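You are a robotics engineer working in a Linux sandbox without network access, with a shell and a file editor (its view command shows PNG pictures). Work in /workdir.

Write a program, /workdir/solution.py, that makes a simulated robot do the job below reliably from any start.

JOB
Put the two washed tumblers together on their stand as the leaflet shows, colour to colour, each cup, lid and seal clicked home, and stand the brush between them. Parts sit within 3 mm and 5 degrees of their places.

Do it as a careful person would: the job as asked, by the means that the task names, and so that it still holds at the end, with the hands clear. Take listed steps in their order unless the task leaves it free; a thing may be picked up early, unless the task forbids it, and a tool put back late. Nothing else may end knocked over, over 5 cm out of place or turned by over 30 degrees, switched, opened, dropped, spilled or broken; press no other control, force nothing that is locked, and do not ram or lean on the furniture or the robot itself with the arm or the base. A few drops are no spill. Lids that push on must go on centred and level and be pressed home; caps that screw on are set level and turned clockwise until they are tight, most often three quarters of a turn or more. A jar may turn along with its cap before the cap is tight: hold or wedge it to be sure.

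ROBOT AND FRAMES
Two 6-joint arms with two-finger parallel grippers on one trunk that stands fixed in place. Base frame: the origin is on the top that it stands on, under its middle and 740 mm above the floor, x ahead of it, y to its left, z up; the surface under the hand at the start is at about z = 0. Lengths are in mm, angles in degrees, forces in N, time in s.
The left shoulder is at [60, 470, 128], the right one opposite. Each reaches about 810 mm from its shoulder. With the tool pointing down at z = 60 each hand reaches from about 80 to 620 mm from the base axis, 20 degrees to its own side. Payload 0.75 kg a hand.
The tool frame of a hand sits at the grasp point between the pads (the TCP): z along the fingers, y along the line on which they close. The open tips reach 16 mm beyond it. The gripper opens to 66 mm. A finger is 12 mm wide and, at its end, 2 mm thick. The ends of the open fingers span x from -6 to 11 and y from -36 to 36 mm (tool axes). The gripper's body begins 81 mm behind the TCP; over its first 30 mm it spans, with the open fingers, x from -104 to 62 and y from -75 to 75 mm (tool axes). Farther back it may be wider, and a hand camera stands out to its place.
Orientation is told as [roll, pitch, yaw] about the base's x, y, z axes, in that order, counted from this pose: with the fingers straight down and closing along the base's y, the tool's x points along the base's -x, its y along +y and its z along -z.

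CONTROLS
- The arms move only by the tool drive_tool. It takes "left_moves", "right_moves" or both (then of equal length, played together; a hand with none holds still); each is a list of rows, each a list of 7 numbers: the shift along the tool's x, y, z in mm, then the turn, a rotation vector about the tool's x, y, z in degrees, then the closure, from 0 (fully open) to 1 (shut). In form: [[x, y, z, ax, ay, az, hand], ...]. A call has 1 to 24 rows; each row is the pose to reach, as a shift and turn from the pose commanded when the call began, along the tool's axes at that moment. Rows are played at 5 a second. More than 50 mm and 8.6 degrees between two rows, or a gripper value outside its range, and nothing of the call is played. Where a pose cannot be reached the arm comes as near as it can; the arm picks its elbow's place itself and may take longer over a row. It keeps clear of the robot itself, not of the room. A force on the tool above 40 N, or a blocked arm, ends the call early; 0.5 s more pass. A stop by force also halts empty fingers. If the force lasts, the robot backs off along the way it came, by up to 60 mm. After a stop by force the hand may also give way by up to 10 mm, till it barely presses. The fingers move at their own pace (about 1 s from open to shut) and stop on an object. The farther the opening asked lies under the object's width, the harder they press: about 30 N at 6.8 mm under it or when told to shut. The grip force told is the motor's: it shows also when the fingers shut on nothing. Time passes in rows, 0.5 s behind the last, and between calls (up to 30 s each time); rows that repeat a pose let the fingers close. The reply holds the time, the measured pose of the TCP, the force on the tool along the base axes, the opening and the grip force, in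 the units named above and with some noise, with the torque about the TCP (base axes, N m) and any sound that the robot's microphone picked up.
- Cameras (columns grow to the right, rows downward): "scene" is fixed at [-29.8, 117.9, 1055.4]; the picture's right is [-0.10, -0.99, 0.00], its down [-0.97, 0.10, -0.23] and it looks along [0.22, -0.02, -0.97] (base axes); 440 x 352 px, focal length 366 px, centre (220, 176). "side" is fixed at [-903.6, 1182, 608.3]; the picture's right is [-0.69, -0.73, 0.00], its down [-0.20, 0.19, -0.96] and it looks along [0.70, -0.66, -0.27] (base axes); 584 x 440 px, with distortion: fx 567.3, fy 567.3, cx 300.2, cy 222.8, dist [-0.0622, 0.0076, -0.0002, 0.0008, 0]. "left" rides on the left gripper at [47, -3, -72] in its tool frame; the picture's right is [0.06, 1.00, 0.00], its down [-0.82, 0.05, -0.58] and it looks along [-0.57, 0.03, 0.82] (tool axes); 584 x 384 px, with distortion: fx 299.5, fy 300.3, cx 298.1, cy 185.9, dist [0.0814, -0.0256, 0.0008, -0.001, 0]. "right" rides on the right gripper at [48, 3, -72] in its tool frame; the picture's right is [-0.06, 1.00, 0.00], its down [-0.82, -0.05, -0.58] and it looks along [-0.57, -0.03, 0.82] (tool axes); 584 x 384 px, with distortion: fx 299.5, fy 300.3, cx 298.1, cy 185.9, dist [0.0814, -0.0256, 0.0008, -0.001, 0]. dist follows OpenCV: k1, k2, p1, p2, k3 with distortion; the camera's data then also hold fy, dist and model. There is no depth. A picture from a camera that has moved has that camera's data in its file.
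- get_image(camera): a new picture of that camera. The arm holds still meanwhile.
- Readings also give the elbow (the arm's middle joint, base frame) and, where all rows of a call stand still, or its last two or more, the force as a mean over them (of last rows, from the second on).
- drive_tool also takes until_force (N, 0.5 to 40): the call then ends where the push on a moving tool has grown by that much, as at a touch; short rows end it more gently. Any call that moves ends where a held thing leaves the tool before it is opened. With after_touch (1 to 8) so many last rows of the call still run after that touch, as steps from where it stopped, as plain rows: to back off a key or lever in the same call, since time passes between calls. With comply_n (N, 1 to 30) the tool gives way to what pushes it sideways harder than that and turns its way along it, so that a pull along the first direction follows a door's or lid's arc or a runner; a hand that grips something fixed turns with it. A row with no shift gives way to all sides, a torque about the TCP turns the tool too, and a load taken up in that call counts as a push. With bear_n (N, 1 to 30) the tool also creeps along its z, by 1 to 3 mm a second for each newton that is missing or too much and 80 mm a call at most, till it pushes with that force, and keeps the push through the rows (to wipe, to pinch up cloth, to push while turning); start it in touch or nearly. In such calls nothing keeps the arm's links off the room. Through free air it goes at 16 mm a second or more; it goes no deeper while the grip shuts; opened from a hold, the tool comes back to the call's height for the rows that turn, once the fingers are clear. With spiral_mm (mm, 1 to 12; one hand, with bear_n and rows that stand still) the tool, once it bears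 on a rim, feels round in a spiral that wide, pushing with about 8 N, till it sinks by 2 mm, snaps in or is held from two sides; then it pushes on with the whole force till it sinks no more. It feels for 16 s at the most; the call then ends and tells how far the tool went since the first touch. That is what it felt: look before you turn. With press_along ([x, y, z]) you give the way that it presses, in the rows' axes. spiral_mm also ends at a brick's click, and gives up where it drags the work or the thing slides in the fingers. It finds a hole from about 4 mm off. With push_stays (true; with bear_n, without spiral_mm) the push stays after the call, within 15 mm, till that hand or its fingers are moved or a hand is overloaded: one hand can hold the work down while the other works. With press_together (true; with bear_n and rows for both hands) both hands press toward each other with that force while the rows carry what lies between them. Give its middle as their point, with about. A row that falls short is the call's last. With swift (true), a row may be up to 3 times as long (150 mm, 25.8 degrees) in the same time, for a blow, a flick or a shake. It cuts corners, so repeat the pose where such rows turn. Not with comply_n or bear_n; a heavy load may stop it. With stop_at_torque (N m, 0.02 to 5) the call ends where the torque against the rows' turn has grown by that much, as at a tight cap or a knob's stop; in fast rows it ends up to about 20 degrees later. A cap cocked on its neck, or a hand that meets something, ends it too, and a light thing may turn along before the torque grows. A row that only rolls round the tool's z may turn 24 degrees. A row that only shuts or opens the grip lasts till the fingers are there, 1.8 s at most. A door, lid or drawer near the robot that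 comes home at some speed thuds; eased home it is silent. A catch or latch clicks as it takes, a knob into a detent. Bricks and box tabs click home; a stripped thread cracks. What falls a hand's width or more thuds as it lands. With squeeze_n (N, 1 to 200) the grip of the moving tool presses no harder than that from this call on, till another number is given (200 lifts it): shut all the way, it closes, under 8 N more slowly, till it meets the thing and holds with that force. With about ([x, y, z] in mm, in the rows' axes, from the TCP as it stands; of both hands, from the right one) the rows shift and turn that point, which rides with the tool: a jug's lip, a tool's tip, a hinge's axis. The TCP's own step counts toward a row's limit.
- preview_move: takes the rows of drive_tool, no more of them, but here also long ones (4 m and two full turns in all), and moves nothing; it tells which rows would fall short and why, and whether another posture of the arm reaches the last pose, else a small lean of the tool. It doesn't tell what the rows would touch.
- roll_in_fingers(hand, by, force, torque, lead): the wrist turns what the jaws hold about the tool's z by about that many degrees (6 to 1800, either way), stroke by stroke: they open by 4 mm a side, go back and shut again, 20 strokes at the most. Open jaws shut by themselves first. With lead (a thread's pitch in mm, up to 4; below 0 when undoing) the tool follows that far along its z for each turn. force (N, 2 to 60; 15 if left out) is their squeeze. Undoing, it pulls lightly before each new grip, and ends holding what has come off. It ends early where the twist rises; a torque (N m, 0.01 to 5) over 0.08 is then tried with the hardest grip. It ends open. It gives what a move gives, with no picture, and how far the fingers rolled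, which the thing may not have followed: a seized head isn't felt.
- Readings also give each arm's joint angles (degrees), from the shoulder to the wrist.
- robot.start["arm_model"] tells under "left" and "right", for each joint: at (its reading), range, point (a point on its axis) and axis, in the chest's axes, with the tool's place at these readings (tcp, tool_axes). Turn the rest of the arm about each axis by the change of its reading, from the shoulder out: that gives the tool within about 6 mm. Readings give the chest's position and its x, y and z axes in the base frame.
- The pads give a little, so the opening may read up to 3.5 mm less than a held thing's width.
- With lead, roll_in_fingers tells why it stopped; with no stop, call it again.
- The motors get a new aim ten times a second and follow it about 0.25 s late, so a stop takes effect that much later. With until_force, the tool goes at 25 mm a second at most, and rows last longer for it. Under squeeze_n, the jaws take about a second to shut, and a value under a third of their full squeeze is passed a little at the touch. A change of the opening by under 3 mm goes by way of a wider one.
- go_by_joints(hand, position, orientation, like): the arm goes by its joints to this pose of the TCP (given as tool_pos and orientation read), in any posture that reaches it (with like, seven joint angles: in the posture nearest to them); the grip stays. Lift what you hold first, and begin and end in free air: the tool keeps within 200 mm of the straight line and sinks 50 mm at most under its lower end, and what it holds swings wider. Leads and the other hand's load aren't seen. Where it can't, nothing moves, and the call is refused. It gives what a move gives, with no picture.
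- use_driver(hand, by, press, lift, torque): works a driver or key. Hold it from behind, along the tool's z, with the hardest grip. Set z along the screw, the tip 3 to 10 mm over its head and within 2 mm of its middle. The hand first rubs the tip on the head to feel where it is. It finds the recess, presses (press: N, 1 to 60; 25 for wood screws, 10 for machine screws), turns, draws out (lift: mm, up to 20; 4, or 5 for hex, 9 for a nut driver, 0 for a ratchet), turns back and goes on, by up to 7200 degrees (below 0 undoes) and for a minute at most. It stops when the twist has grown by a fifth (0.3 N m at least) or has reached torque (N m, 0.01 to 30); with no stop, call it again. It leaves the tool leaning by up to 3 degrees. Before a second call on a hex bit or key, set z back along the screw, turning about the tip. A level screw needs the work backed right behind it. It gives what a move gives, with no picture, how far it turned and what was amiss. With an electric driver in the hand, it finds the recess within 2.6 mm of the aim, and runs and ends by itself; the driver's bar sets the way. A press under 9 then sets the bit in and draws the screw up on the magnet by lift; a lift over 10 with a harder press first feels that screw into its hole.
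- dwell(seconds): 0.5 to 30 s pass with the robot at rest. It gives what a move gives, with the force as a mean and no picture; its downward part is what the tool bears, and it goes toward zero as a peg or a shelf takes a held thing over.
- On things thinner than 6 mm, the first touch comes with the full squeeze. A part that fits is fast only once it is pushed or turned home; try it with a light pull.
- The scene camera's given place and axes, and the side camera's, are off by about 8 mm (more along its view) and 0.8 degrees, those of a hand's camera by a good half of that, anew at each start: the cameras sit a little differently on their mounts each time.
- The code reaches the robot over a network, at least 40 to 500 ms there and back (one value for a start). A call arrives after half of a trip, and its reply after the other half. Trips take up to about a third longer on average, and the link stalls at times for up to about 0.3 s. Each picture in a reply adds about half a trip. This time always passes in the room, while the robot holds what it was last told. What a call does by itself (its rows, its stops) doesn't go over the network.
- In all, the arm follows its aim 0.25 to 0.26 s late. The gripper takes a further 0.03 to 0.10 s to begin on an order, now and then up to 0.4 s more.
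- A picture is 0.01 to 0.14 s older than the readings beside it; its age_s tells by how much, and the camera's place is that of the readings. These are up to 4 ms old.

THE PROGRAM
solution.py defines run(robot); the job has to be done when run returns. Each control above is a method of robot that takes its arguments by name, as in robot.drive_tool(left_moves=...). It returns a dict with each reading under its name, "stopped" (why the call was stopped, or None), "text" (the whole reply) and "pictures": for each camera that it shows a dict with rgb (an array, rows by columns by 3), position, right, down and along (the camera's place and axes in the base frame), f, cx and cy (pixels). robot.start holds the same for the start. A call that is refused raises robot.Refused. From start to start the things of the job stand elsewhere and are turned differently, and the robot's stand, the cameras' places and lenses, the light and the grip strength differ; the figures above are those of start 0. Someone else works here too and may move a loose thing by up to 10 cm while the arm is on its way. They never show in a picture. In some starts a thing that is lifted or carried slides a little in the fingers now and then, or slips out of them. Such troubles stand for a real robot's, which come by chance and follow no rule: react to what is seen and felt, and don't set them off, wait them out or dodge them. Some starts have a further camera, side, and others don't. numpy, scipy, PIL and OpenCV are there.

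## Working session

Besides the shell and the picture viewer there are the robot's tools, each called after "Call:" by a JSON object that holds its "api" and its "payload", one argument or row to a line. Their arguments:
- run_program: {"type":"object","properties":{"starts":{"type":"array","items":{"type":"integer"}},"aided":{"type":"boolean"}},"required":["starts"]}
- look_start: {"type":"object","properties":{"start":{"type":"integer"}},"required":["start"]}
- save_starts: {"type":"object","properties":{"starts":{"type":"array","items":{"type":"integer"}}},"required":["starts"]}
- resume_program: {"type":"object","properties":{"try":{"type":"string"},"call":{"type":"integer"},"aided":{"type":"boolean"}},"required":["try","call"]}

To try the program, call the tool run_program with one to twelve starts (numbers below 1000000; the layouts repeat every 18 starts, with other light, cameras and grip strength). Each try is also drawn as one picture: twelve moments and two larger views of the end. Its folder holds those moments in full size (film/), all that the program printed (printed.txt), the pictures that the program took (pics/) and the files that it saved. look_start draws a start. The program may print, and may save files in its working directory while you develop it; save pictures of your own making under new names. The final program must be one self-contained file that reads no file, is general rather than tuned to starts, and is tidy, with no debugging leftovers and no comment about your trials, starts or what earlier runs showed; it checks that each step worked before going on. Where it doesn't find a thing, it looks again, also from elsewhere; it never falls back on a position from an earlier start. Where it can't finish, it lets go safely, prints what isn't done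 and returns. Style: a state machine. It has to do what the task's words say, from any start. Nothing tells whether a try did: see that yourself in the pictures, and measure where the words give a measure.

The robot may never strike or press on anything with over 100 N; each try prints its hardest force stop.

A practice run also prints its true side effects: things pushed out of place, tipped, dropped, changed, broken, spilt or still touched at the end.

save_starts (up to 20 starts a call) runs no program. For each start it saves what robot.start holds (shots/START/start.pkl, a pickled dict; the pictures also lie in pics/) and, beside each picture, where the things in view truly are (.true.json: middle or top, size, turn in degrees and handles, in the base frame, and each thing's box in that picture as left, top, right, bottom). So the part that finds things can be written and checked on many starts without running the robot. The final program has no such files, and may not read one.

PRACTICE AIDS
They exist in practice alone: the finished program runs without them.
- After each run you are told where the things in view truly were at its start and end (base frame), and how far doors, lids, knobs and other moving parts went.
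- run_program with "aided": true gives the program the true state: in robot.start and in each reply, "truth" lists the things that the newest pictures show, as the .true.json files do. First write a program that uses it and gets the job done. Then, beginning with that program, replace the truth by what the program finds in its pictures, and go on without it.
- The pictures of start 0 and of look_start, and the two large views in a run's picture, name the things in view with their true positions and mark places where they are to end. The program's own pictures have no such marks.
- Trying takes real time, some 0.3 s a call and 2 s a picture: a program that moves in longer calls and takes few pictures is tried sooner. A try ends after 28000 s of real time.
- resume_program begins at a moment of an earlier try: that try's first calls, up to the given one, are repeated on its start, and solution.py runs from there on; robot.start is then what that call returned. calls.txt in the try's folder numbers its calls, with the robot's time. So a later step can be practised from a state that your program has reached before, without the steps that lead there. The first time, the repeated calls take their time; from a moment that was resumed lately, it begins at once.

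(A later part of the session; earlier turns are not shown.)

View /tmp/m.png

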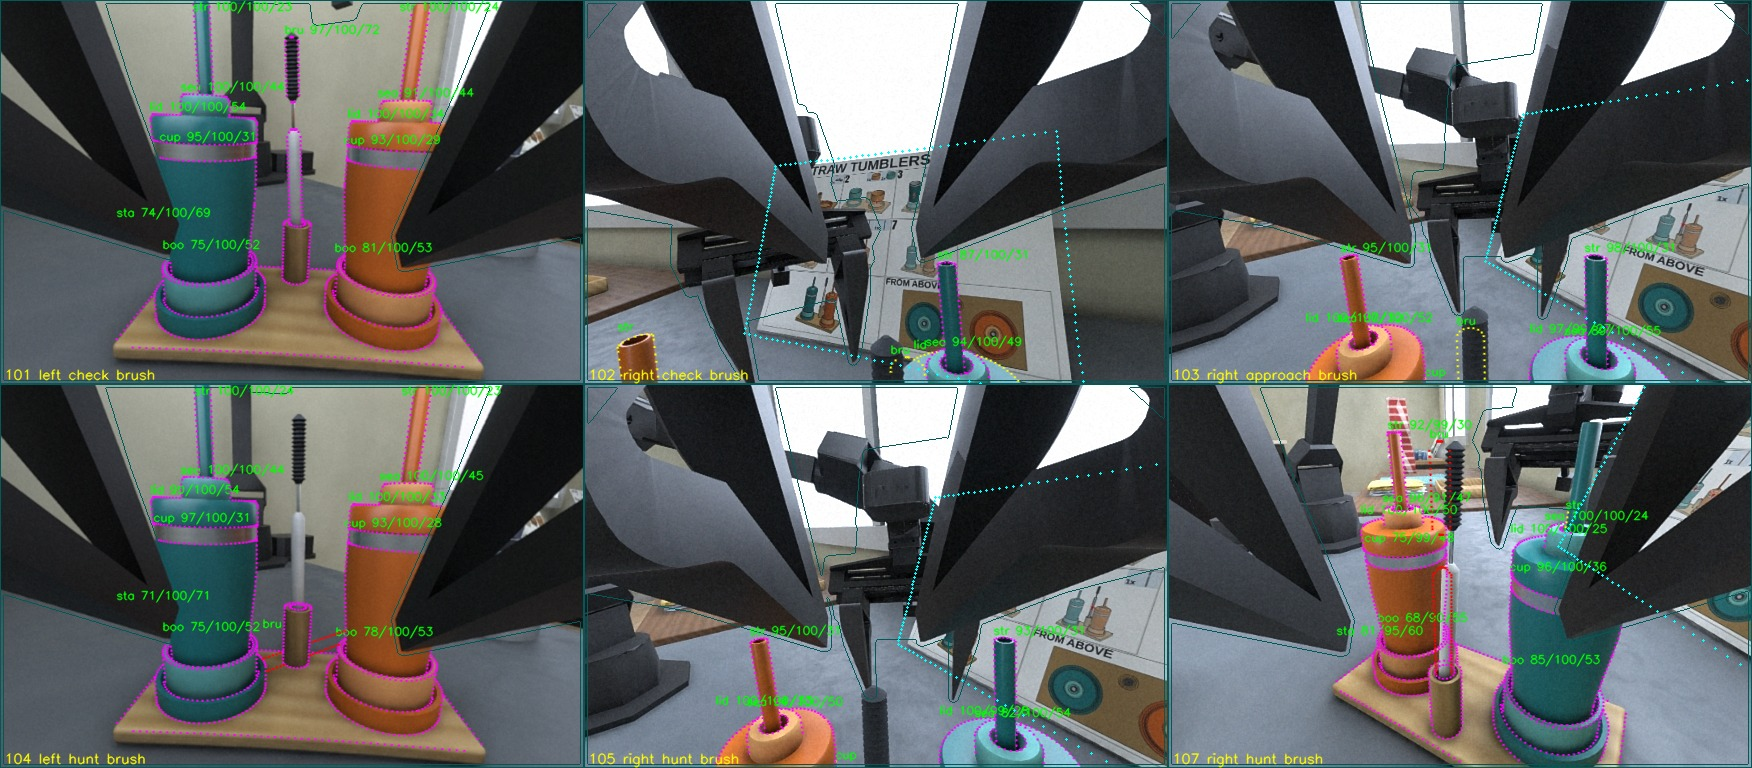

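```bash
cd /workdir && grep -n -B32 "t662\] gauge brush" runs/034_start124/log.txt | cut -c1-260; cat dev/load.py
```

```text
507-      #430 t622 r z42.9 F[0.4, -0.2, 2.5] w28.0 true [259, -324, 19] t90  
508-      #431 t623 r z43.1 F[-0.2, 0.4, 0.2] w28.0 true [259, -324, 19] t90  
509-      #432 t625 r z22.0 F[0.9, 0.2, 1.0] w28.0 true [259, -324, 19] t90  
510-      #433 t626 r z20.5 F[1.8, -0.4, 0.9] w6.2 true [259, -324, 19] t90  
511-  [433 t626] lift brush pad off [ 0.86 -0.11 -1.57]
512-      #434 t628 r z54.9 F[-0.2, -0.3, -1.7] w6.2 true [261, -325, 52] t89  
513-  [434 t628] carry brush 
514-  [437 t640] aim brush 
515-    look 96 left 0.3s sta:88[-7,-1,5] oboo:82[-8,-1,0] ocup:97[-8,-1,-1] olid:100[-8,-1,0] tsea:92[-7,-1,0] osea:100[-8,-1,0] ostr:98[-7,-1,0] bru:97[-7,-1,0]
516-    look 97 right 0.2s tstr:97[-7,-2,-1]
517-      #440 t642 r z235.6 F[-0.6, -1.9, -0.7] w6.2 true [256, -37, 153] t0 rel [-1, -1, 54]  
518-      #441 t648 l z117.2 F[-2.5, 1.4, -0.5] w66.1 true [257, -36, 153] t0  
519-      #442 t648 l z110.9 F[-2.7, 2.2, -0.8] w66.1 true [257, -35, 153] t0  
520-    look 98 left 0.4s sta:78[-7,-1,5] tboo:76[-7,-1,0] oboo:83[-8,-1,0] tcup:95[-7,-1,-1] ocup:93[-8,-1,-1] tlid:98[-7,-1,0] olid:100[-8,-1,0] tsea:100[-7,-1,0] osea:100[-8,-1,0] tstr:100[-7,-2,-1] ostr:100[-7,-1,0] bru:83[-8,-2,1]
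521-    look 99 right 0.2s tstr:89[-7,-2,-1]
522-      #445 t651 r z229.9 F[-0.3, 0.5, 1.3] w6.2 true [258, -36, 147] t0 rel [1, 0, 48]  
523-  [445 t651] insert brush est [ 0.28 -0.47 49.12] axis [-0.08  0.  ] true [1, 0, 48]
524-      #446 t652 r z224.2 F[0.1, 0.4, -0.1] w6.2 true [257, -36, 142] t0 rel [0, 0, 43]  
525-      #447 t653 r z218.5 F[1.0, 1.0, 1.5] w6.2 true [258, -36, 136] t0 rel [1, 0, 37]  
526-    look 100 left 0.4s sta:72[-7,-1,5] tboo:72[-7,-1,0] oboo:84[-8,-1,0] tcup:97[-7,-1,-1] ocup:96[-8,-1,-1] tlid:98[-7,-1,0] olid:100[-8,-1,0] tsea:100[-7,-1,0] osea:100[-8,-1,0] tstr:100[-7,-2,-1] ostr:100[-7,-1,0] bru:77[-8,-1,0]
527-      #449 t655 r z186.1 F[0.6, 0.3, 1.7] w6.2 true [258, -36, 104] t0 rel [1, 0, 5]  
528-      #450 t656 r z180.8 F[-0.7, -0.3, 2.1] w6.2 true [259, -36, 99] t0 rel [2, 0, 0]  
529-      #451 t657 r z180.5 F[-0.8, -2.6, 7.0] w6.2 true [258, -35, 99] t0 rel [1, 1, 0]  
530-  [451 t657] release brush est [1.48 1.16 0.61] axis [-0.41 -0.04] true [1, 1, 0]
531-  DEVTILT
532-      #452 t659 r z181.8 F[-0.6, 1.1, -2.4] w6.2 true [262, -36, 99] t4 rel [5, 0, 0]  
533-      #453 t660 r z181.8 F[1.8, 0.4, 0.2] w6.2 true [262, -36, 99] t4  
534-      #454 t661 r z181.4 F[0.5, -0.2, -0.4] w28.3 true [262, -36, 99] t4  
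535-      #455 t662 r z225.3 F[-0.2, 1.4, -1.6] w28.3 true [262, -36, 99] t4  
536-  [455 t662] check brush 
537-    look 101 left 0.4s sta:74[-7,-1,5] tboo:75[-7,-1,0] oboo:81[-8,-1,0] tcup:95[-7,-1,-1] ocup:93[-8,-1,-1] tlid:100[-7,-1,0] olid:100[-8,-1,0] tsea:100[-7,-1,0] osea:91[-8,-1,0] tstr:100[-7,-2,-1] ostr:100[-7,-1,0] bru:97[-10,-5,0]
538-    look 102 right 0.2s tsea:94[-7,-1,0] tstr:87[-7,-2,0]
539:  [457 t662] gauge brush  LEAN bru 4.3+-0.5 true 4
"""exec the src files in one namespace, plus debugging helpers"""
import glob,pickle,json,sys,time,os
for _f in sorted(glob.glob('/workdir/src/*.py')): exec(compile(open(_f).read(),_f,'exec'))
np.set_printoptions(precision=2,suppress=True,linewidth=170)
TRUTH={'stand':'tumbler stand','leaflet':'leaflet','brush':'straw brush'}
for c in COLOURS:
    for k,n in dict(boot='silicone boot',cup='tumbler',lid='tumbler lid',seal='straw seal',straw='straw').items(): TRUTH[f'{c} {k}']=f'{c} {n}'
class Fake:
    def __init__(s,start): s.start=start
def overlay(scene,arm,data,fits,scale=1,label=''):
    im=cv2.resize(data['rgb'][::-1,::-1,::-1],None,fx=scale,fy=scale,interpolation=cv2.INTER_CUBIC).copy(); view=scene.view(arm); W=arm.lens.size-1
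    cs,_=cv2.findContours(view.mask[::-1,::-1].copy(),cv2.RETR_LIST,cv2.CHAIN_APPROX_SIMPLE); cv2.drawContours(im,[(c*scale).astype(np.int32) for c in cs],-1,(90,90,0),1)
    for t in scene.things:
        if not t.known: continue
        pts,_,_,sh=view.edges(t,t.frame())
        if not len(pts): continue
        u=(W-arm.lens.project(apply(inverse(view.camera)@t.frame(),pts))+.5)*scale-.5; f=fits.get(t); col=(255,0,255) if f else (0,0,255) if t.missed else (0,255,255)
        for p in u: cv2.circle(im,tuple(np.round(p*16).astype(int).tolist()),8,col,-1,cv2.LINE_AA,4)
        cv2.putText(im,t.kind[:3]+(f' {f.edge*100:.0f}/{f.paint*100:.0f}/{f.shown*100:.0f}' if f else ''),tuple(np.clip(u.min(0)-[0,3],[0,10],None).astype(int).tolist()),0,.38,(0,255,0),1,cv2.LINE_AA)
    if scene.leaflet.frame is not None:
        f=apply(inverse(view.camera),scene.leaflet.face()[[0,1,3,2]])
        for a,b in zip(f,np.roll(f,1,0)):
            P=np.linspace(a,b,40); P=P[P[:,2]>30]
            for p in (W-arm.lens.project(P))*scale: cv2.circle(im,tuple(np.clip(p,-99,9999).astype(int).tolist()),1,(255,255,0),-1)
    cv2.putText(im,label,(4,im.shape[0]-5),0,.45,(0,255,255),1,cv2.LINE_AA)
    return im
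def sheet(ims,cols,out='/tmp/m.png'):
    ims=ims+[ims[0]*0]*(-len(ims)%cols); cv2.imwrite(out,np.vstack([np.hstack(ims[i:i+cols]) for i in range(0,len(ims),cols)]))
def errors(scene,truth):
    out={}
    for t in scene.things:
        if t.known and TRUTH[t.name] in truth:
            c=truth[TRUTH[t.name]]['centre']; m=apply(t.frame(),[96,0,133]) if t.kind=='leaflet' else t.middle()
            out[t.name+('?' if t.missed else '')]=np.round(m-c,1).tolist()
    if scene.leaflet.frame is not None and 'leaflet' in truth: out['leaflet']=np.round(apply(scene.leaflet.frame,[96,0,133])-truth['leaflet']['centre']).tolist()
    return out
def verbose():
    old=Fit.refine
    def f(s):
        old(s); print('     fit',s.thing.name,np.round(apply(s.result(),s.thing.shape.middle)),'yaw',round(bearing(s.result()[:3,2 if s.thing.kind in RODS else 0])),'e/p/shown %.2f %.2f %.2f'%(s.edge,s.paint,s.shown),'step',s.step); return s
    Fit.refine=f
if os.environ.get('V'): verbose()
import zlib,io
class _U(pickle.Unpickler):
    def persistent_load(s,p): return globals()[p[1]] if p[0]=='cls' else None
def snap(run,n):
    """job, (side,data,args,kwargs,truth)"""
    name=f'look_{n:03d}.pkz' if isinstance(n,int) else n
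    return _U(io.BytesIO(zlib.decompress(open(f'/workdir/runs/{run}/{name}','rb').read()))).load()
def reshape(job):
    sc=job.scene; sc.stand.shape=stand_shape(); sc.stand.fast=sc.stand.stray=False
    for (k,c),t in sc.parts.items(): t.shape=part_shape(k,c); t.fast=getattr(t,"fast",False); t.stray=getattr(t,"stray",False)
    for a in sc.arms.values(): a.fingers.shape=finger_shape(66.)
def zoom(fit,data,z=5,size=(400,400)):
    """crop round a fit: green found edges, red not found"""
    px,nr=fit.outline(); off,found=fit.picture.nearest_edges(px,nr,1.5); c=(px.min(0)+px.max(0))/2
    z=min(z,.9*min(np.array(size)/np.ptp(px,axis=0))); M=np.array([[-z,0,size[0]/2+z*c[0]],[0,-z,size[1]/2+z*c[1]]])
    im=cv2.warpAffine(data['rgb'][...,::-1].copy(),M,size,flags=cv2.INTER_CUBIC); im=(255*(im/255)**.7).astype(np.uint8); blur=np.hypot(.2,.12*fit.scale)
    for p,o,f in zip(px@M[:,:2].T+M[:,2],off,found): cv2.circle(im,tuple(np.round(p*16).astype(int).tolist()),20,(0,255,0) if f and abs(o)<.45+1.2*blur else (0,255,255) if f else (0,0,255),-1,cv2.LINE_AA,4)
    cv2.putText(im,f'{fit.thing.name} e{fit.edge:.2f} p{fit.paint:.2f} s{fit.shown:.2f}',(3,12),0,.45,(255,255,255),1,cv2.LINE_AA)
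    return im
```

```bash
cd /workdir && cat src/f_scene.py
```

```text
# ------------------------------------------------------------------- scene

RODS = ('straw', 'brush')
ROD_HEIGHT = 15.                    # about how high a rod lies, on its rest or beside it
SURE, FOUND, KEPT = .78, .66, .5    # scores that leave no doubt, and that a new and a tracked thing must reach


def clusters(points, radius, most):
    """Middles of the densest groups of table points."""
    middles = []
    while len(points) > 5 and len(middles) < most:
        near = np.linalg.norm(points[:, None] - points, axis=2) < radius
        group = near[near.sum(1).argmax()]
        middles.append(points[group].mean(0))
        points = points[np.linalg.norm(points - middles[-1], axis=1) > radius]
    return middles


def streaks(points, most):
    """Both ends of the longest thin streaks among table points."""
    found = []
    while len(points) > 15 and len(found) < most:
        angles = np.radians(np.arange(0, 180, 2))
        across = points[:, :2] @ [-np.sin(angles), np.cos(angles)]
        gap = np.abs(across[::len(points) // 40 + 1, None] - across)
        near = (gap < 5) & (np.linalg.norm(points[::len(points) // 40 + 1, None] - points, axis=2) < 180)[..., None]
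        merit = near.sum(1) - ((gap > 8) & (gap < 16)).sum(1)
        seed, angle = np.unravel_index(merit.argmax(), merit.shape)
        line = np.flatnonzero(near[seed, :, angle])
        along = points[line, :2] @ [np.cos(angles[angle]), np.sin(angles[angle])]
        run = max(np.split(line[np.argsort(along)], np.flatnonzero(np.diff(np.sort(along)) > 25) + 1), key=len)
        streak, points = points[run], np.delete(points, run, 0)
        direction = np.linalg.svd(streak - streak.mean(0), full_matrices=False)[2][0]
        ends = np.percentile((streak - streak.mean(0)) @ direction, [1, 99])
        if np.ptp(ends) > 45:
            found.append(streak.mean(0) + ends[:, None] * direction)
    return found


class Leaflet:
    """The leaflet stands facing the robot like a tent; it is lighter than what lies before and beside it."""
    BACK, HALF, HEIGHT = 96., 210., 265.
    PLACES = np.mgrid[280:680:6, -280:281:12, :1].reshape(3, -1).T
    YAWS = range(-12, 13, 3)

    def __init__(self):
        self.merit, self.frame = np.zeros((len(self.YAWS), len(self.PLACES))), None

    def weigh(self, picture, view):
        foot = [[(4, y, 12), (-12, y, 0)] for y in range(-195, 196, 30)]
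        sides = [[(z * self.BACK / self.HEIGHT, side * (self.HALF - inset), z) for inset in (10, -14)]
                 for side in (1, -1) for z in (25, 60, 95)]
        maps = np.array([np.log(cv2.GaussianBlur(picture.light, (0, 0), 1)), view.mask == 0])
        for merit, yaw in zip(self.merit, self.YAWS):
            pairs = np.array(foot + sides) @ turn(2, yaw).T + self.PLACES[:, None, None]
            pixels = picture.lens.project(apply(inverse(view.camera), pairs))
            light, shown = (picture.lens.lookup(maps, layer, pixels) for layer in (0, 1))
            merit += (np.clip(light[..., 0] - light[..., 1] - .1, -.3, .3) * shown.min(2)).sum(1)
        if self.merit.max() > 1.5:
            yaw, place = np.nonzero(self.merit > .95 * self.merit.max())
            self.frame = pose(self.PLACES[place].mean(0), turn(2, np.array(self.YAWS)[yaw].mean()))

    def face(self, foot=(-12, 0)):
        corners = np.array([(foot[0], self.HALF + 12, foot[1]), (self.BACK, self.HALF + 12, self.HEIGHT)])
        return apply(self.frame, np.vstack([corners, corners * [1, -1, 1]]))

    def distance(self, points):
        x, y, z = apply(inverse(self.frame), points).T
        before = (z * self.BACK - x * self.HEIGHT) / np.hypot(self.BACK, self.HEIGHT)
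        return np.max([before - 5, np.abs(y) - self.HALF - 12, z - self.HEIGHT], 0)


@dataclass
class Shot:
    """A hand's picture, both arms' readings at that moment, and the things confirmed in it so far."""
    arm: Arm
    data: dict
    readings: dict
    seen: set


class Scene:
    """Finds the things in the hands' pictures and keeps track of them."""

    def __init__(self, link):
        self.link, self.belief = link, Belief()
        self.arms = link.arms = {side: Arm(link, side, self.belief) for side in SHOULDER}
        self.stand = Thing(self.belief, 'stand', '', stand_shape())
        self.leaflet, self.rest = Leaflet(), []
        self.parts = {(kind, colour): Thing(self.belief, kind, colour, part_shape(kind, colour))
                      for kind in ('boot', 'cup', 'lid', 'seal', 'straw', 'brush')
                      for colour in (('',) if kind == 'brush' else COLOURS)}
        self.things = [self.stand, *self.parts.values()]

    def present(self):
        return [thing for thing in self.things if not thing.lost()]

    def other(self, arm):
        return self.arms['left' if arm.side == 'right' else 'right']

    def view(self, arm, frame=None, other_frame=None, without=None):
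        """The view of the arm's camera as of the last shot studied, or with the hands at the given frames."""
        other = self.other(arm)
        if frame is None:
            frame, other_frame = arm.frame(arm.flange.q), other.frame(other.flange.q)
        return View(arm.lens, arm.camera_at(frame), arm.blocks(frame)[:4] + other.blocks(other_frame),
                    [thing for thing in self.present() if thing is not without])

    def shoot(self, arm, data=None):
        data = data or self.link.call('get_image', camera=arm.side)['pictures'][arm.side]
        other = self.other(arm)
        return Shot(arm, data, {arm: arm.sharpened(camera_pose(data) @ inverse(arm.mount)), other: other.q}, set())

    def recall(self, shot):
        for arm, q in shot.readings.items():
            arm.flange.moved_to(q)
        return Picture(shot.data)

    def look(self, arm):
        """Takes a picture and updates all from it. Returns the fits of the things that it confirms."""
        return self.study(self.shoot(arm), self.things)

    def study(self, shot, wanted, least=KEPT):
        """Tracks the known things that the shot has not yet confirmed, and searches it for the wanted ones."""
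        arm, picture = shot.arm, self.recall(shot)
        if arm.width > arm.OPEN - .3 and arm.fingers not in shot.seen:
            self.calibrate(arm, picture)
        eye, fits = arm.camera.frame()[:3, 3], {}
        for thing in sorted((t for t in self.things if t.known and not (t.stray and t.missed) and t not in shot.seen),
                            key=lambda t: (t is not self.stand, np.linalg.norm(t.middle() - eye))):
            fits[thing] = self.track(arm, picture, thing, least)
        for group in ([self.stand], self.parts.values()):
            sought = [thing for thing in group if thing in wanted and thing.lost() and not thing.stray]
            fits.update(self.discover(arm, picture, sought, least))
        fits = {thing: fit for thing, fit in fits.items() if fit}
        shot.seen.update([arm.fingers], fits)
        return fits

    def find_leaflet(self, shots):
        self.leaflet = Leaflet()
        for shot in shots:
            self.leaflet.weigh(self.recall(shot), self.view(shot.arm))

    def survey(self, shots):
        """Studies shots of a scene at rest, the surest things first, since these settle the arms' errors."""
        for wanted, least in (([self.stand], SURE), (self.things, SURE), (self.things, KEPT)):
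            self.find_leaflet(shots)
            for shot in shots:
                self.study(shot, wanted, least)
        for thing in self.things:
            thing.missed &= sum(thing in shot.seen for shot in shots) < 2
        self.rest = self.rest_bars(*(self.parts['straw', colour] for colour in COLOURS))

    @staticmethod
    def rest_bars(one, other):
        """Points along the two bars of the rest, across which the straws lie side by side."""
        apart = other.middle() - one.middle()
        if one.lost() or other.lost() or np.linalg.norm(apart) > 110:
            return []
        return [one.middle() + apart * share + one.frame()[:3, 2] * end
                for share in np.linspace(-.2, 1.2, 12) for end in (-40, 40)]

    def fit(self, arm, picture, view, thing, frame, extra=0.):
        jacobian = self.jacobian(arm, thing, frame)
        return Fit(picture, view, thing, frame, jacobian @ self.belief.cov @ jacobian.T + extra)

    @staticmethod
    def jacobian(arm, thing, frame):
        """How the thing steps before the camera with each of the estimated errors."""
        return adjoint(inverse(frame)) @ (thing.jacobian() - arm.camera.jacobian())

    def accept(self, arm, fit):
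        self.belief.update(self.jacobian(arm, fit.thing, fit.frame), fit)

    def calibrate(self, arm, picture):
        """The open fingers tell where the camera sits on the hand."""
        view = View(arm.lens, arm.camera.frame(), [], [])
        fit = self.fit(arm, picture, view, arm.fingers, arm.fingers.frame()).solve()
        if fit.score > KEPT:
            self.accept(arm, fit)

    def track(self, arm, picture, thing, least):
        view = self.view(arm)
        fit = self.fit(arm, picture, view, thing, thing.frame())
        size = fit.scale * min(thing.shape.radius, 30)
        if not fit.usable or fit.shown < .2 or size < 2.2:
            return None
        fit = fit.solve()
        if fit.score < .7 and not thing.fast:
            shaken = thing.spread(self.freedom(thing))
            second = max((self.fit(arm, picture, view, thing, frame, shaken).solve() for frame in self.swings(thing)),
                         key=lambda fit: fit.score * (fit.shown > .35))
            if second.score > max(fit.score + .15, FOUND) and second.shown > .35:
                if np.linalg.norm(second.pixels(second.points) - fit.pixels(second.points), axis=1).mean() > 1.8:
                    thing.loosen(shaken)
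                    thing.local = thing.local @ inverse(thing.frame()) @ second.frame
                    fit = second
                else:
                    fit.score = second.score
        if KEPT < fit.score < SURE and self.mistaken(arm, picture, fit):
            thing.known = False
        elif fit.score > least:
            self.accept(arm, fit)
            thing.missed = False
            return fit
        elif fit.shown > .5 and fit.scale > .75 and (fit.score < .3 or fit.paint < .4):
            thing.missed = True
        return None

    def mistaken(self, arm, picture, fit):
        """Whether what was taken for a part on the table looks more like another part of its colour."""
        thing = fit.thing
        if not thing.loose() or thing.stray or thing.kind in RODS or fit.shown < .5:
            return False
        view, at = self.view(arm, without=thing), apply(fit.result(), thing.shape.middle)
        rivals = [self.parts[kind, thing.colour] for kind in ('boot', 'cup', 'lid', 'seal') if kind != thing.kind]
        fits = (self.guess(arm, picture, view, rival, self.resting(rival, at, 0, 0), .6).solve() for rival in rivals)
        return any(other.score > fit.score + .12 and other.shown > .5 for other in fits)

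    @staticmethod
    def room_to_be(thing, shift, twist, propped=False):
        """Deviations of a thing on the table, or propped on something. A rod may lie on its rest or beside it."""
        lift, tilt = (10, 9) if propped else (6, 2) if thing.kind in RODS else (.3, .1)
        return np.array([shift, shift, lift, tilt, tilt, max(twist, tilt)])

    def lose(self, thing):
        """The thing is gone from where it was last, and may have fallen."""
        for arm in self.arms.values():
            arm.flange.moved_to(arm.q)
        thing.put(None, self.resting(thing, thing.middle(), 0, RESTS[thing.kind][0]), self.room_to_be(thing, 10, 5))
        thing.missed = thing.stray = True

    def freedom(self, thing):
        """How far a thing may have shifted unnoticed."""
        if thing.parent is None:
            return self.room_to_be(thing, 8, 5)
        return (4, 1, 4, 3, 8, 3) if thing.held() else (4, 4, 1.5, 2, 2, 0)

    @staticmethod
    def swings(thing):
        """Poses to seek a thing from: one in the fingers may have swung between the pads."""
        return [thing.frame() @ thing.pivot @ pose(rotation=turn(1, angle)) @ inverse(thing.pivot)
                for angle in ((0, -14, 14, -28, 28) if thing.held() else (0,))]

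    def discover(self, arm, picture, wanted, least):
        """Searches the picture for things whose place is not known."""
        found = {}
        candidates = [fit for thing in wanted for fit in self.candidates(arm, picture, thing)]
        for fit in sorted(candidates, key=lambda fit: -fit.score):
            thing, good = fit.thing, fit.score > max(least, FOUND)
            if good and thing not in found and self.complete(fit) and self.room_for(thing, fit.result()):
                thing.put(None, self.levelled(fit), self.room_to_be(thing, 25, 8))
                found[thing] = self.track(arm, picture, thing, KEPT)
                thing.missed = not found[thing]
        return found

    def explained(self, arm, wanted):
        """The pixels in which a thing is not to be sought. A stray may lie on things of another colour."""
        view, alike = self.view(arm, without=wanted), set('t' if wanted.colour == 'teal' else 'op')
        for thing, frame in view.placed:
            for piece in thing.shape.pieces:
                if not wanted.stray or isinstance(piece, Turned) and set(piece.paints) & alike:
                    arm.lens.cover(view.mask, apply(inverse(view.camera) @ frame, piece.hull), 3)
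        if self.leaflet.frame is not None:
            face = self.leaflet.face((9, 25)) if wanted.stray else self.leaflet.face()
            arm.lens.cover(view.mask, apply(inverse(view.camera), face), 3)
        return view.mask

    def candidates(self, arm, picture, thing, perches=()):
        """The best fits of a thing where its paint is unexplained; of a stray also propped, and on the perches."""
        view, explained, found = self.view(arm, without=thing), self.explained(arm, thing), []
        for propped in (False, True)[:1 + thing.stray]:
            fits = [self.guess(arm, picture, view, thing, frame, 1., propped)
                    for frame in self.guesses(picture, view, thing, explained, propped, list(perches) * propped)]
            fits = sorted((fit for fit in fits if fit.usable and fit.shown > .3), key=lambda fit: -fit.search(.3))
            for fit in fits[:3 + 3 * thing.stray + 4 * propped]:
                again = self.guess(arm, picture, view, thing, fit.refine().result(), .3 + .2 * propped, propped).solve()
                found.append(max(fit, again, key=lambda fit: fit.score))
        return sorted(found, key=lambda fit: -fit.score)

    def guess(self, arm, picture, view, thing, frame, freedom, propped=False):
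        """A fit that starts from a rough place."""
        cov = self.camera_doubt(arm, frame) + self.leeway(thing, frame, propped) * freedom ** 2
        return Fit(picture, view, thing, frame, cov, propped)

    def camera_doubt(self, arm, frame):
        """The covariance of the step that the camera's errors seem to give a thing with this pose."""
        camera = adjoint(inverse(frame)) @ arm.camera.jacobian()
        return camera @ self.belief.cov @ camera.T

    def leeway(self, thing, frame, propped):
        """The covariance of the step from a rough pose."""
        free = adjoint(inverse(frame) @ pose(apply(frame, thing.shape.middle))) * self.room_to_be(thing, 12, 6, propped)
        return free @ free.T

    def complete(self, fit):
        """Whether enough of a new thing shows to tell what and where it is: its paints, and of a rod an end."""
        if fit.thing is self.stand:
            return fit.shown > .5 and fit.paints_seen == 3
        if fit.thing.kind in RODS:
            return fit.shown > .4 and max(fit.ends(), default=0) > .5
        return fit.shown > .6 and fit.paints_seen == 1

    def room_for(self, thing, frame):
        middle = apply(frame, thing.shape.middle)
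        if thing is self.stand:
            return True
        if not self.stand.lost() and (np.abs(apply(inverse(self.stand.frame()), middle)[:2]) < BOARD).all():
            return False
        return all(np.linalg.norm((other.middle() - middle)[:2]) > 20 for other in self.present() if other is not thing)

    @staticmethod
    def resting(thing, at, yaw, tilt):
        """The pose of a thing that rests on the table with its middle over a point."""
        rotation, middle = turn(2, yaw) @ turn(1, tilt), thing.shape.middle
        height = ROD_HEIGHT if thing.kind in RODS else -((thing.shape.hull - middle) @ rotation[2]).min()
        return pose(np.r_[at[:2], middle[2] if tilt == 0 else height] - rotation @ middle, rotation)

    def levelled(self, fit):
        """The resting pose that looks most like the fit from its camera."""
        thing, frame, eye = fit.thing, fit.result(), fit.view.camera[:3, 3]
        tilt = min(RESTS[thing.kind], key=lambda tilt: abs(tilt - angle_between(frame[:3, 2], UP)))
        yaw = bearing(frame[:3, 2 if tilt % 180 else 0])
        sight = apply(frame, thing.shape.middle) - eye
        height = apply(self.resting(thing, eye, yaw, tilt), thing.shape.middle)[2]
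        return self.resting(thing, eye + sight * (height - eye[2]) / sight[2], yaw, tilt)

    def guesses(self, picture, view, thing, explained, propped, perches):
        def painted(paint, height):
            rows, columns = np.nonzero((picture.paints[PAINTS.index(paint)] > .6) & (explained == 0))
            if len(rows) < 20:
                return np.zeros((0, 3))
            rays = picture.lens.rays(np.c_[columns, rows][::len(rows) // 3000 + 1]) @ view.camera[:3, :3].T
            rays = rays[unit(rays)[:, 2] < -.3]
            points = view.camera[:3, 3] + rays * (height - view.camera[2, 3]) / rays[:, 2:]
            points = points[(np.abs(points[:, :2] - [330, 0]) < [400, 720]).all(1)]
            return points[::len(points) // 600 + 1]

        if thing.kind == 'stand':
            return [pose(at - turn(2, yaw) @ RING_AT[colour] - 8 * UP, turn(2, yaw)) for colour in COLOURS
                    for at in clusters(painted(colour[0], BOARD_TOP + 8), 55, 4) for yaw in range(0, 360, 15)
                    if self.wood_beside(picture, view, at, turn(2, yaw) @ RING_AT[colour])]
        if thing.kind in RODS:
            paint, beyond = paint_of(thing.kind, thing.colour), thing.shape.pieces[0].height - thing.shape.middle[2]
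            return [self.resting(thing, b - unit(b - a) * beyond, bearing(b - a), 90)
                    for ends in streaks(painted(paint, ROD_HEIGHT), 4) for a, b in (ends, ends[::-1])]

        def sites(height):
            return clusters(painted(paint_of(thing.kind, thing.colour), height), 1.3 * thing.shape.reach, 5) + perches

        if propped:
            tilts = (0, 360), (25, 60), (50, 36), (75, 30), (105, 30), (130, 36), (155, 60), (180, 360)
            return [pose(at, turn(2, yaw) @ turn(1, tilt)) @ pose(-thing.shape.middle)
                    for at in sites(thing.shape.radius + 4) for tilt, step in tilts for yaw in range(0, 360, step)]
        return [self.resting(thing, at, yaw, tilt) for tilt in (RESTS[thing.kind] if thing.stray else (0,))
                for at in sites(thing.shape.radius if tilt % 180 else thing.shape.middle[2])
                for yaw in range(0, 360, 24 if tilt % 180 else 360)]

    @staticmethod
    def wood_beside(picture, view, ring, offset):
        points = ring - (offset * np.array([[0], [.8], [1], [1.2], [2]]) * [1, 1, 0])
        pixels = picture.lens.project(apply(inverse(view.camera), points))
        return picture.lens.lookup(picture.paints, PAINTS.index('w'), pixels).mean() > .5


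@dataclass
class Lead:
    """A pose that a fallen part may have, its covariance, and how well and in how many shots it is borne out."""
    frame: np.ndarray
    cov: np.ndarray
    propped: bool
    support: float = 0.
    clear: int = 0


class Hunt:
    """Weighs every pose that some shot suggests for a fallen part against all the shots."""
    VISITS, STRONG = 3, 45

    def __init__(self, scene, part, seat):
        self.scene, self.part = scene, part
        self.shots, self.visits = [], []
        self.leads = [Lead(seat, scene.leeway(part, seat, True) * .15 ** 2, False)]
        tops = [apply(thing.frame(), UP * (thing.shape.height + min(part.shape.radius, part.shape.middle[2])))
                for thing in scene.present() if thing is not part and thing.kind not in RODS]
        near = [top for top in tops if np.linalg.norm((top - part.middle())[:2]) < 120]
        self.perches = [top for top in near
                        if not any(other[2] > top[2] and np.hypot(*(other - top)[:2]) < 9 for other in near)]
        part.missed = True

    def middle(self, lead):
        return apply(lead.frame, self.part.shape.middle)

    def add(self, shot):
        scene, part, arm, fresh = self.scene, self.part, shot.arm, []
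        if any(old.arm is arm and np.allclose(old.readings[arm], shot.readings[arm], atol=2) for old in self.shots):
            return
        scene.study(shot, ())
        self.weigh(self.leads, shot)
        self.shots.append(shot)
        for fit in scene.candidates(arm, scene.recall(shot), part, self.perches):
            frame = fit.result() if fit.propped else scene.levelled(fit)
            lead = Lead(frame, scene.leeway(part, frame, fit.propped) * .5 ** 2, fit.propped)
            if fit.score > FOUND and not any(self.alike(lead, other) for other in self.leads + fresh):
                fresh.append(lead)
        for old in self.shots[::-1]:
            self.weigh(fresh, old)
        self.leads = sorted(self.leads + fresh, key=lambda lead: -lead.support)

    def alike(self, one, other):
        return (one.propped == other.propped and np.linalg.norm(self.middle(one) - self.middle(other)) < 5
                and angle_between(one.frame[:3, 2], other.frame[:3, 2]) < 10)

    def weigh(self, leads, shot):
        """Each edge found speaks for a lead, each one missing against it. A propped pose fits more easily."""
        picture, view = self.scene.recall(shot), self.scene.view(shot.arm, without=self.part)
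        for lead in (lead for lead in leads if lead.support > -60):
            cov = lead.cov + self.scene.camera_doubt(shot.arm, lead.frame)
            fit = Fit(picture, view, self.part, lead.frame, cov).solve()
            lead.support += len(fit.points) * fit.usable * (max(fit.score, .2) - .6 - .05 * lead.propped)
            if fit.usable and fit.score > KEPT and fit.shown > .2:
                gain = lead.cov @ np.linalg.inv(np.eye(6) + fit.information @ fit.cov)
                lead.frame = lead.frame @ step_pose(gain @ fit.evidence)
                lead.cov = lead.cov - gain @ fit.information @ lead.cov
                lead.clear += fit.score > FOUND and fit.shown > .3

    def possible(self, lead):
        """Whether the part is neither sunk into the table, the board or the leaflet, nor one with another part."""
        scene, part, middle = self.scene, self.part, self.middle(lead)
        hull = apply(lead.frame, part.shape.hull)
        on_board = (np.abs(apply(inverse(scene.stand.frame()), hull)[:, :2]) < BOARD - 5).all(1)
        behind = scene.leaflet.frame is not None and scene.leaflet.distance(middle[None])[0] < 0
        return (hull[:, 2] > BOARD_TOP * on_board - 5).all() and not behind and all(
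            np.linalg.norm(other.middle() - middle) > 12 for other in scene.present() if other.colour == part.colour)

    def sights(self, place):
        """The directions in which a place has been looked at from close by."""
        return [target - eye for target, eye in self.visits if np.linalg.norm(target - place) < 40]

    def visited(self, lead):
        return len(self.sights(self.middle(lead))) >= self.VISITS

    def best(self):
        """The likeliest lead that is either borne out or still to be looked at."""
        return next((lead for lead in self.leads
                     if lead.support > 0 and self.possible(lead) and (lead.clear > 1 or not self.visited(lead))), None)

    def suppose(self, lead):
        """Takes the part to be there for the time being, so that the hands keep clear of it."""
        self.part.put(None, lead.frame, self.scene.room_to_be(self.part, 8, 4, lead.propped))
        self.part.missed = True

    def adopt(self, lead):
        scene, part = self.scene, self.part
        self.suppose(lead)
        for shot in self.shots[-2 * self.VISITS:]:
            scene.track(shot.arm, scene.recall(shot), part, KEPT)
        part.missed = False
```

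```bash
cd /workdir && cat src/d_estimate.py
```

```text
# -------------------------------------------------------------- estimation

class Belief:
    """One Kalman filter over the errors of the arms and the poses of all things."""

    def __init__(self):
        self.nodes, self.cov = [], np.zeros((0, 0))

    def add(self, node, sigma):
        first = len(self.cov)
        self.cov = np.pad(self.cov, (0, len(sigma)))
        index = np.arange(first, len(self.cov))
        self.cov[index, index] = np.square(sigma)
        if node not in self.nodes:
            self.nodes.append(node)
        return index

    def update(self, jacobian, fit):
        cross = self.cov @ jacobian.T
        gain = cross @ np.linalg.inv(np.eye(6) + fit.information @ (jacobian @ cross + fit.noise))
        self.cov -= gain @ fit.information @ cross.T
        self.cov = (self.cov + self.cov.T) / 2
        for node in self.nodes:
            node.correct(gain @ fit.evidence)


class Node:
    """A frame whose pose on its parent (the table, if there is none) is being estimated."""

    def __init__(self, belief, parent=None, local=np.eye(4), sigma=(0,) * 6):
        self.belief, self.parent, self.local = belief, parent, local
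        self.index = belief.add(self, sigma)

    def frame(self):
        return self.parent.frame() @ self.local if self.parent else self.local

    def jacobian(self):
        columns = self.parent.jacobian() if self.parent else np.zeros((6, len(self.belief.cov)))
        columns[:, self.index] += adjoint(self.frame())
        return columns

    def correct(self, change):
        self.local = self.local @ step_pose(change[self.index])

    def doubt(self, sigma, about):
        """Covariance of the node's own step, for deviations told in the frame about."""
        spread = adjoint(inverse(self.frame()) @ about) * np.array(sigma)
        return spread @ spread.T

    def loosen(self, cov):
        self.belief.cov[np.ix_(self.index, self.index)] += cov

    def fade(self, share):
        self.belief.cov[self.index] *= share
        self.belief.cov[:, self.index] *= share


class Flange(Node):
    """The true tool frame: the joint readings plus their offsets and flex, and a small wandering rest."""
    WANDER = np.array([.5, .5, .4, .1, .1, .1])

    def __init__(self, belief, side, q):
        super().__init__(belief, sigma=self.WANDER)
        self.side, self.q, self.error = side, q, np.zeros(12)
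        self.error_index = belief.add(self, [1.5, 1.5, 1.5, 2, 2, 2.5, 0, .7, .7, .7, .7, 0])

    def offsets(self, q):
        return self.error[:6] + self.error[6:] * joint_load(self.side, q)

    def frame(self, q=None):
        q = self.q if q is None else q
        return forward(self.side, q + self.offsets(q)) @ self.local

    def readings_for(self, frame):
        q = backward(self.side, frame @ inverse(self.local))
        return None if q is None else q - self.offsets(q)

    def jacobian(self):
        columns = super().jacobian()
        twists = forward(self.side, self.q + self.offsets(self.q), True)[1]
        columns[:, self.error_index] = np.hstack([twists, twists * joint_load(self.side, self.q)])
        return columns

    def correct(self, change):
        super().correct(change)
        self.error = self.error + change[self.error_index]

    def moved_to(self, q):
        share = np.exp(-np.linalg.norm(q - self.q) / 15)
        self.q, self.local = q, step_pose(pose_step(self.local) * share)
        self.fade(share)
        self.loosen(np.diag((1 - share ** 2) * self.WANDER ** 2))
        drifting = self.error_index[:6]
        self.belief.cov[drifting, drifting] += (1 - share) * .02 ** 2


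class Thing(Node):
    """Something in the scene.

    It is known once found, missed when not where it was, fast when it cannot shift on its parent,
    and stray when it has fallen and may lie anyhow.
    """

    def __init__(self, belief, kind, colour, shape):
        super().__init__(belief)
        self.kind, self.colour, self.shape = kind, colour, shape
        self.name = f'{colour} {kind}'.strip()
        self.known = self.missed = self.fast = self.stray = False
        self.pivot = pose(shape.middle)

    def put(self, parent, frame, sigma, pivot=None):
        """Starts the estimate afresh. Deviations are told about the pivot, along its axes."""
        self.parent, self.local = parent, inverse(parent.frame()) @ frame if parent else frame
        self.pivot = inverse(frame) @ (pose(apply(frame, self.shape.middle)) if pivot is None else pivot)
        self.known, self.missed, self.fast, self.stray = True, False, False, self.stray and parent is None
        self.fade(0)
        self.loosen(self.spread(sigma))

    def spread(self, sigma):
        return self.doubt(sigma, self.frame() @ self.pivot)

    def unsure_lean(self):
        """The direction in which an upright thing's lean is least known, as long as that deviation."""
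        values, axes = np.linalg.eigh(self.belief.cov[np.ix_(self.index[3:5], self.index[3:5])])
        return np.sqrt(abs(values[1])) * np.cross(self.frame()[:3, :2] @ axes[:, 1], UP)

    def lost(self):
        return not self.known or self.missed and self.parent is None

    def middle(self):
        return apply(self.frame(), self.shape.middle)

    def loose(self):
        return self.parent is None and self.kind != 'stand'

    def held(self):
        return self.parent is not None and self.parent.kind == 'fingers'

    def rests_on(self, other):
        return self.parent is other or isinstance(self.parent, Thing) and self.parent.rests_on(other)


class View:
    """What a camera at some pose can see: hands are masked out, things hide each other."""

    def __init__(self, lens, camera, blocks, things):
        self.lens, self.camera = lens, camera
        self.mask = np.zeros(lens.size[::-1], np.uint8)
        for block in blocks:
            lens.cover(self.mask, apply(inverse(camera), block), 4)
        cv2.rectangle(self.mask, (0, 0), tuple(int(n) - 1 for n in lens.size), 1, 6)
        self.placed = [(thing, thing.frame()) for thing in things]

    def open_to_view(self, thing, frame, points):
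        """Which points of the thing are in the picture and unhidden, and which are not hidden by itself."""
        eye = self.camera[:3, 3]
        seen = apply(inverse(self.camera) @ frame, points)
        local_eye = apply(inverse(frame), eye)
        free = ~np.any([piece.hides(points, local_eye) for piece in thing.shape.pieces], 0)
        shown = free & (seen[:, 2] > 20) & (self.lens.lookup(self.mask[None], 0, self.lens.project(seen)) == 0)
        for other, at in self.placed:
            if other is not thing and shown.any():
                middle = apply(at, other.shape.middle) - eye
                sight = unit(apply(frame, points) - eye)
                near = shown & (np.linalg.norm(np.cross(sight, middle), axis=1) < other.shape.reach)
                if near.any():
                    there, its_eye = apply(inverse(at) @ frame, points[near]), apply(inverse(at), eye)
                    shown[near] = ~np.any([piece.hides(there, its_eye) for piece in other.shape.pieces], 0)
        return shown, free

    def edges(self, thing, frame):
        """The thing's edge points that show, their tangents and outward directions, and their share of its outline."""
        points, tangents, outward = thing.shape.edges(apply(inverse(frame), self.camera[:3, 3]))
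        shown, free = self.open_to_view(thing, frame, points + .4 * outward)
        return points[shown], tangents[shown], outward[shown], shown.sum() / max(free.sum(), 1)

    def patches(self, thing, frame):
        points, paints, areas = thing.shape.patches(apply(inverse(frame), self.camera[:3, 3]))
        shown = self.open_to_view(thing, frame, points)[0] if len(points) else []
        return points[shown], paints[shown], areas[shown]


class Fit:
    """Fits a thing's edges to a picture, from a guess with a covariance, and scores the result."""

    def __init__(self, picture, view, thing, frame, cov, propped=False):
        self.picture, self.view, self.thing, self.frame = picture, view, thing, frame
        self.step, self.information, self.evidence = np.zeros(6), np.zeros((6, 6)), np.zeros(6)
        self.relative = inverse(view.camera) @ frame
        self.scale = picture.lens.focal[0] / max(apply(self.relative, thing.shape.middle)[2], 50)
        error = adjoint(pose(thing.shape.middle)) * np.repeat([.15 + .35 / self.scale, .15], 3)
        self.noise = error @ error.T            # what a picture is off by, however well it is fitted
        self.cov = cov + self.noise
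        self.edge = self.paint = self.score = 0.
        self.paints_seen, self.propped = 0, propped
        self.sample()

    def result(self):
        return self.frame @ step_pose(self.step)

    def sample(self):
        self.points, self.tangents, self.outward, self.shown = self.view.edges(self.thing, self.result())
        self.usable = len(self.points) >= 12

    def pixels(self, points):
        return self.picture.lens.project(apply(self.relative @ step_pose(self.step), points))

    def outline(self):
        pixels = self.pixels(self.points)
        return pixels, unit(self.pixels(self.points + .5 * self.tangents) - pixels)[:, ::-1] * [1, -1]

    def jacobian(self, points, directions):
        """How far the points move along picture directions, per step of the thing."""
        relative = self.relative @ step_pose(self.step)
        seen = apply(relative, points)
        pull = np.c_[directions, -(directions * seen[:, :2]).sum(1) / seen[:, 2]]
        pull = (pull * self.picture.lens.focal[0] / seen[:, 2:]) @ relative[:3, :3]
        return np.c_[pull, np.radians(np.cross(points, pull))]

    def search(self, effort=1.):
        """Tries poses drawn from the covariance, ever closer round the best; returns that one's merit."""
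        picture, lookup = self.picture, self.picture.lens.lookup
        few = slice(None, None, len(self.points) // 60 + 1)
        pixels, normals = (x[few] for x in self.outline())
        layers = np.round(np.arctan2(normals[:, 1], normals[:, 0]) / np.pi * picture.DIRECTIONS).astype(int)
        patches, paints, areas = self.view.patches(self.thing, self.result())
        some = slice(None, None, len(patches) // 30 + 1)
        points = np.vstack([self.points[few], patches[some]])
        values, vectors = np.linalg.eigh(self.cov)
        root = vectors * np.sqrt(np.maximum(values, 0))
        motion = self.jacobian(np.repeat(points, 2, 0), np.tile(np.eye(2), (len(points), 1))) @ root
        _, sizes, modes = np.linalg.svd(motion / np.sqrt(len(points)), full_matrices=False)
        if sizes[0] < 1.2:
            return 1.
        motion, start = (motion @ modes.T).T.astype(np.float32), self.pixels(points).astype(np.float32)
        count = int(np.clip(effort * 20 * np.prod(1 + sizes / 2.5), 150, 6000 * effort))
        random, best = np.random.default_rng(0), np.zeros((1, 6))
        for level, spread in ((1, 1.4), (1, np.minimum(3.5 / sizes, .7)), (0, np.minimum(2 / sizes, .5)),
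                              (0, np.minimum(1 / sizes, .3))):
            tries = np.vstack([best, best[np.arange(count) % len(best)] + random.normal(size=(count, 6)) * spread])
            moved = start + (tries.astype(np.float32) @ motion).reshape(len(tries), -1, 2)
            merit = lookup(picture.edges[level], layers % picture.DIRECTIONS, moved[:, :len(pixels)]).mean(1)
            if len(patches):
                share = lookup(picture.paints, paints[some], moved[:, len(pixels):]) @ areas[some] / areas[some].sum()
                merit = merit * (.1 + share)
            merit = merit * np.exp(-.015 * (tries ** 2).sum(1))
            best, count = tries[np.argsort(-merit)[:count // 60 + 2]], max(count // 2, 150)
        self.step = self.step + root @ modes.T @ best[0]
        self.sample()
        return merit.max()

    def refine(self):
        """Draws the outline onto the nearest edges.

        Shading makes a thing look thicker or thinner, so its girth at either end is fitted along with its pose.
        """
        blur, swell = np.hypot(.2, .12 * self.scale), np.zeros(2)
        for reach in (7, 5, 4, 3, 2, 2, 1.5):
            if reach in (4, 1.5):
                self.sample()
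            if not self.usable:
                return self
            pixels, normals = self.outline()
            along = np.clip(self.points[:, 2:] / self.thing.shape.height, 0, 1)
            girth = np.sign(((self.pixels(self.points + .3 * self.outward) - pixels) * normals).sum(1, keepdims=True))
            girth = girth * np.c_[along, 1 - along] * blur * self.thing.shape.girth_doubt
            bias = np.clip(girth @ swell, -3 * blur, 3 * blur)
            offsets, found = self.picture.nearest_edges(pixels + normals * bias[:, None], normals, reach)
            jacobian = self.jacobian(self.points, normals)
            weights = found / (1 + (offsets / (blur + .15 * reach)) ** 2) ** 2 / blur ** 2 * 20 / (len(pixels) + 20)
            to_swell = np.linalg.solve(np.eye(2) + girth.T * weights @ girth, girth.T * weights)
            weighted = jacobian.T * weights - jacobian.T * weights @ girth @ to_swell
            wanted = offsets + bias + jacobian @ self.step
            self.information, self.evidence = weighted @ jacobian, weighted @ wanted
            self.step = self.cov @ np.linalg.solve(np.eye(6) + self.information @ self.cov, self.evidence)
            swell = to_swell @ (wanted - jacobian @ self.step)
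        self.edge = np.mean(found & (np.abs(offsets) < .55 + 1.2 * blur))
        points, paints, areas = self.view.patches(self.thing, self.result())
        match = self.picture.lens.lookup(self.picture.paints, paints, self.pixels(points))
        self.paint = match @ areas / areas.sum() if len(points) > 3 else 1.
        self.paints_seen = np.sum(np.bincount(paints, match) > 2.5)
        clearest = max if self.thing.kind == 'brush' else min       # either end of the bristles will do
        astray = self.thing.parent is None and clearest(self.ends(), default=1) < .2
        self.score = 0. if astray else self.edge * min(1., self.paint / .75)
        return self

    def ends(self):
        """For each end of a rod that shows, how clearly the paint stops there."""
        eye = inverse(self.relative @ step_pose(self.step))[:3, 3]
        for paint, height, way in self.thing.shape.ends:
            points = np.outer(height + way * np.array([-13, -10, -7, 6, 9, 12]), UP)
            if self.view.open_to_view(self.thing, self.result(), points + 9 * unit(eye - points))[0].all():
                share = self.picture.lens.lookup(self.picture.paints, PAINTS.index(paint), self.pixels(points))
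                yield share[:3].mean() - share[3:].mean()

    def solve(self):
        """The fit from the best of a search; or from the guess itself, if a strong edge near by misled the search."""
        direct = copy.copy(self)
        if self.usable:
            self.search()
        return self if self.refine().score > .7 else max(self, direct.refine(), key=lambda fit: fit.score)
```

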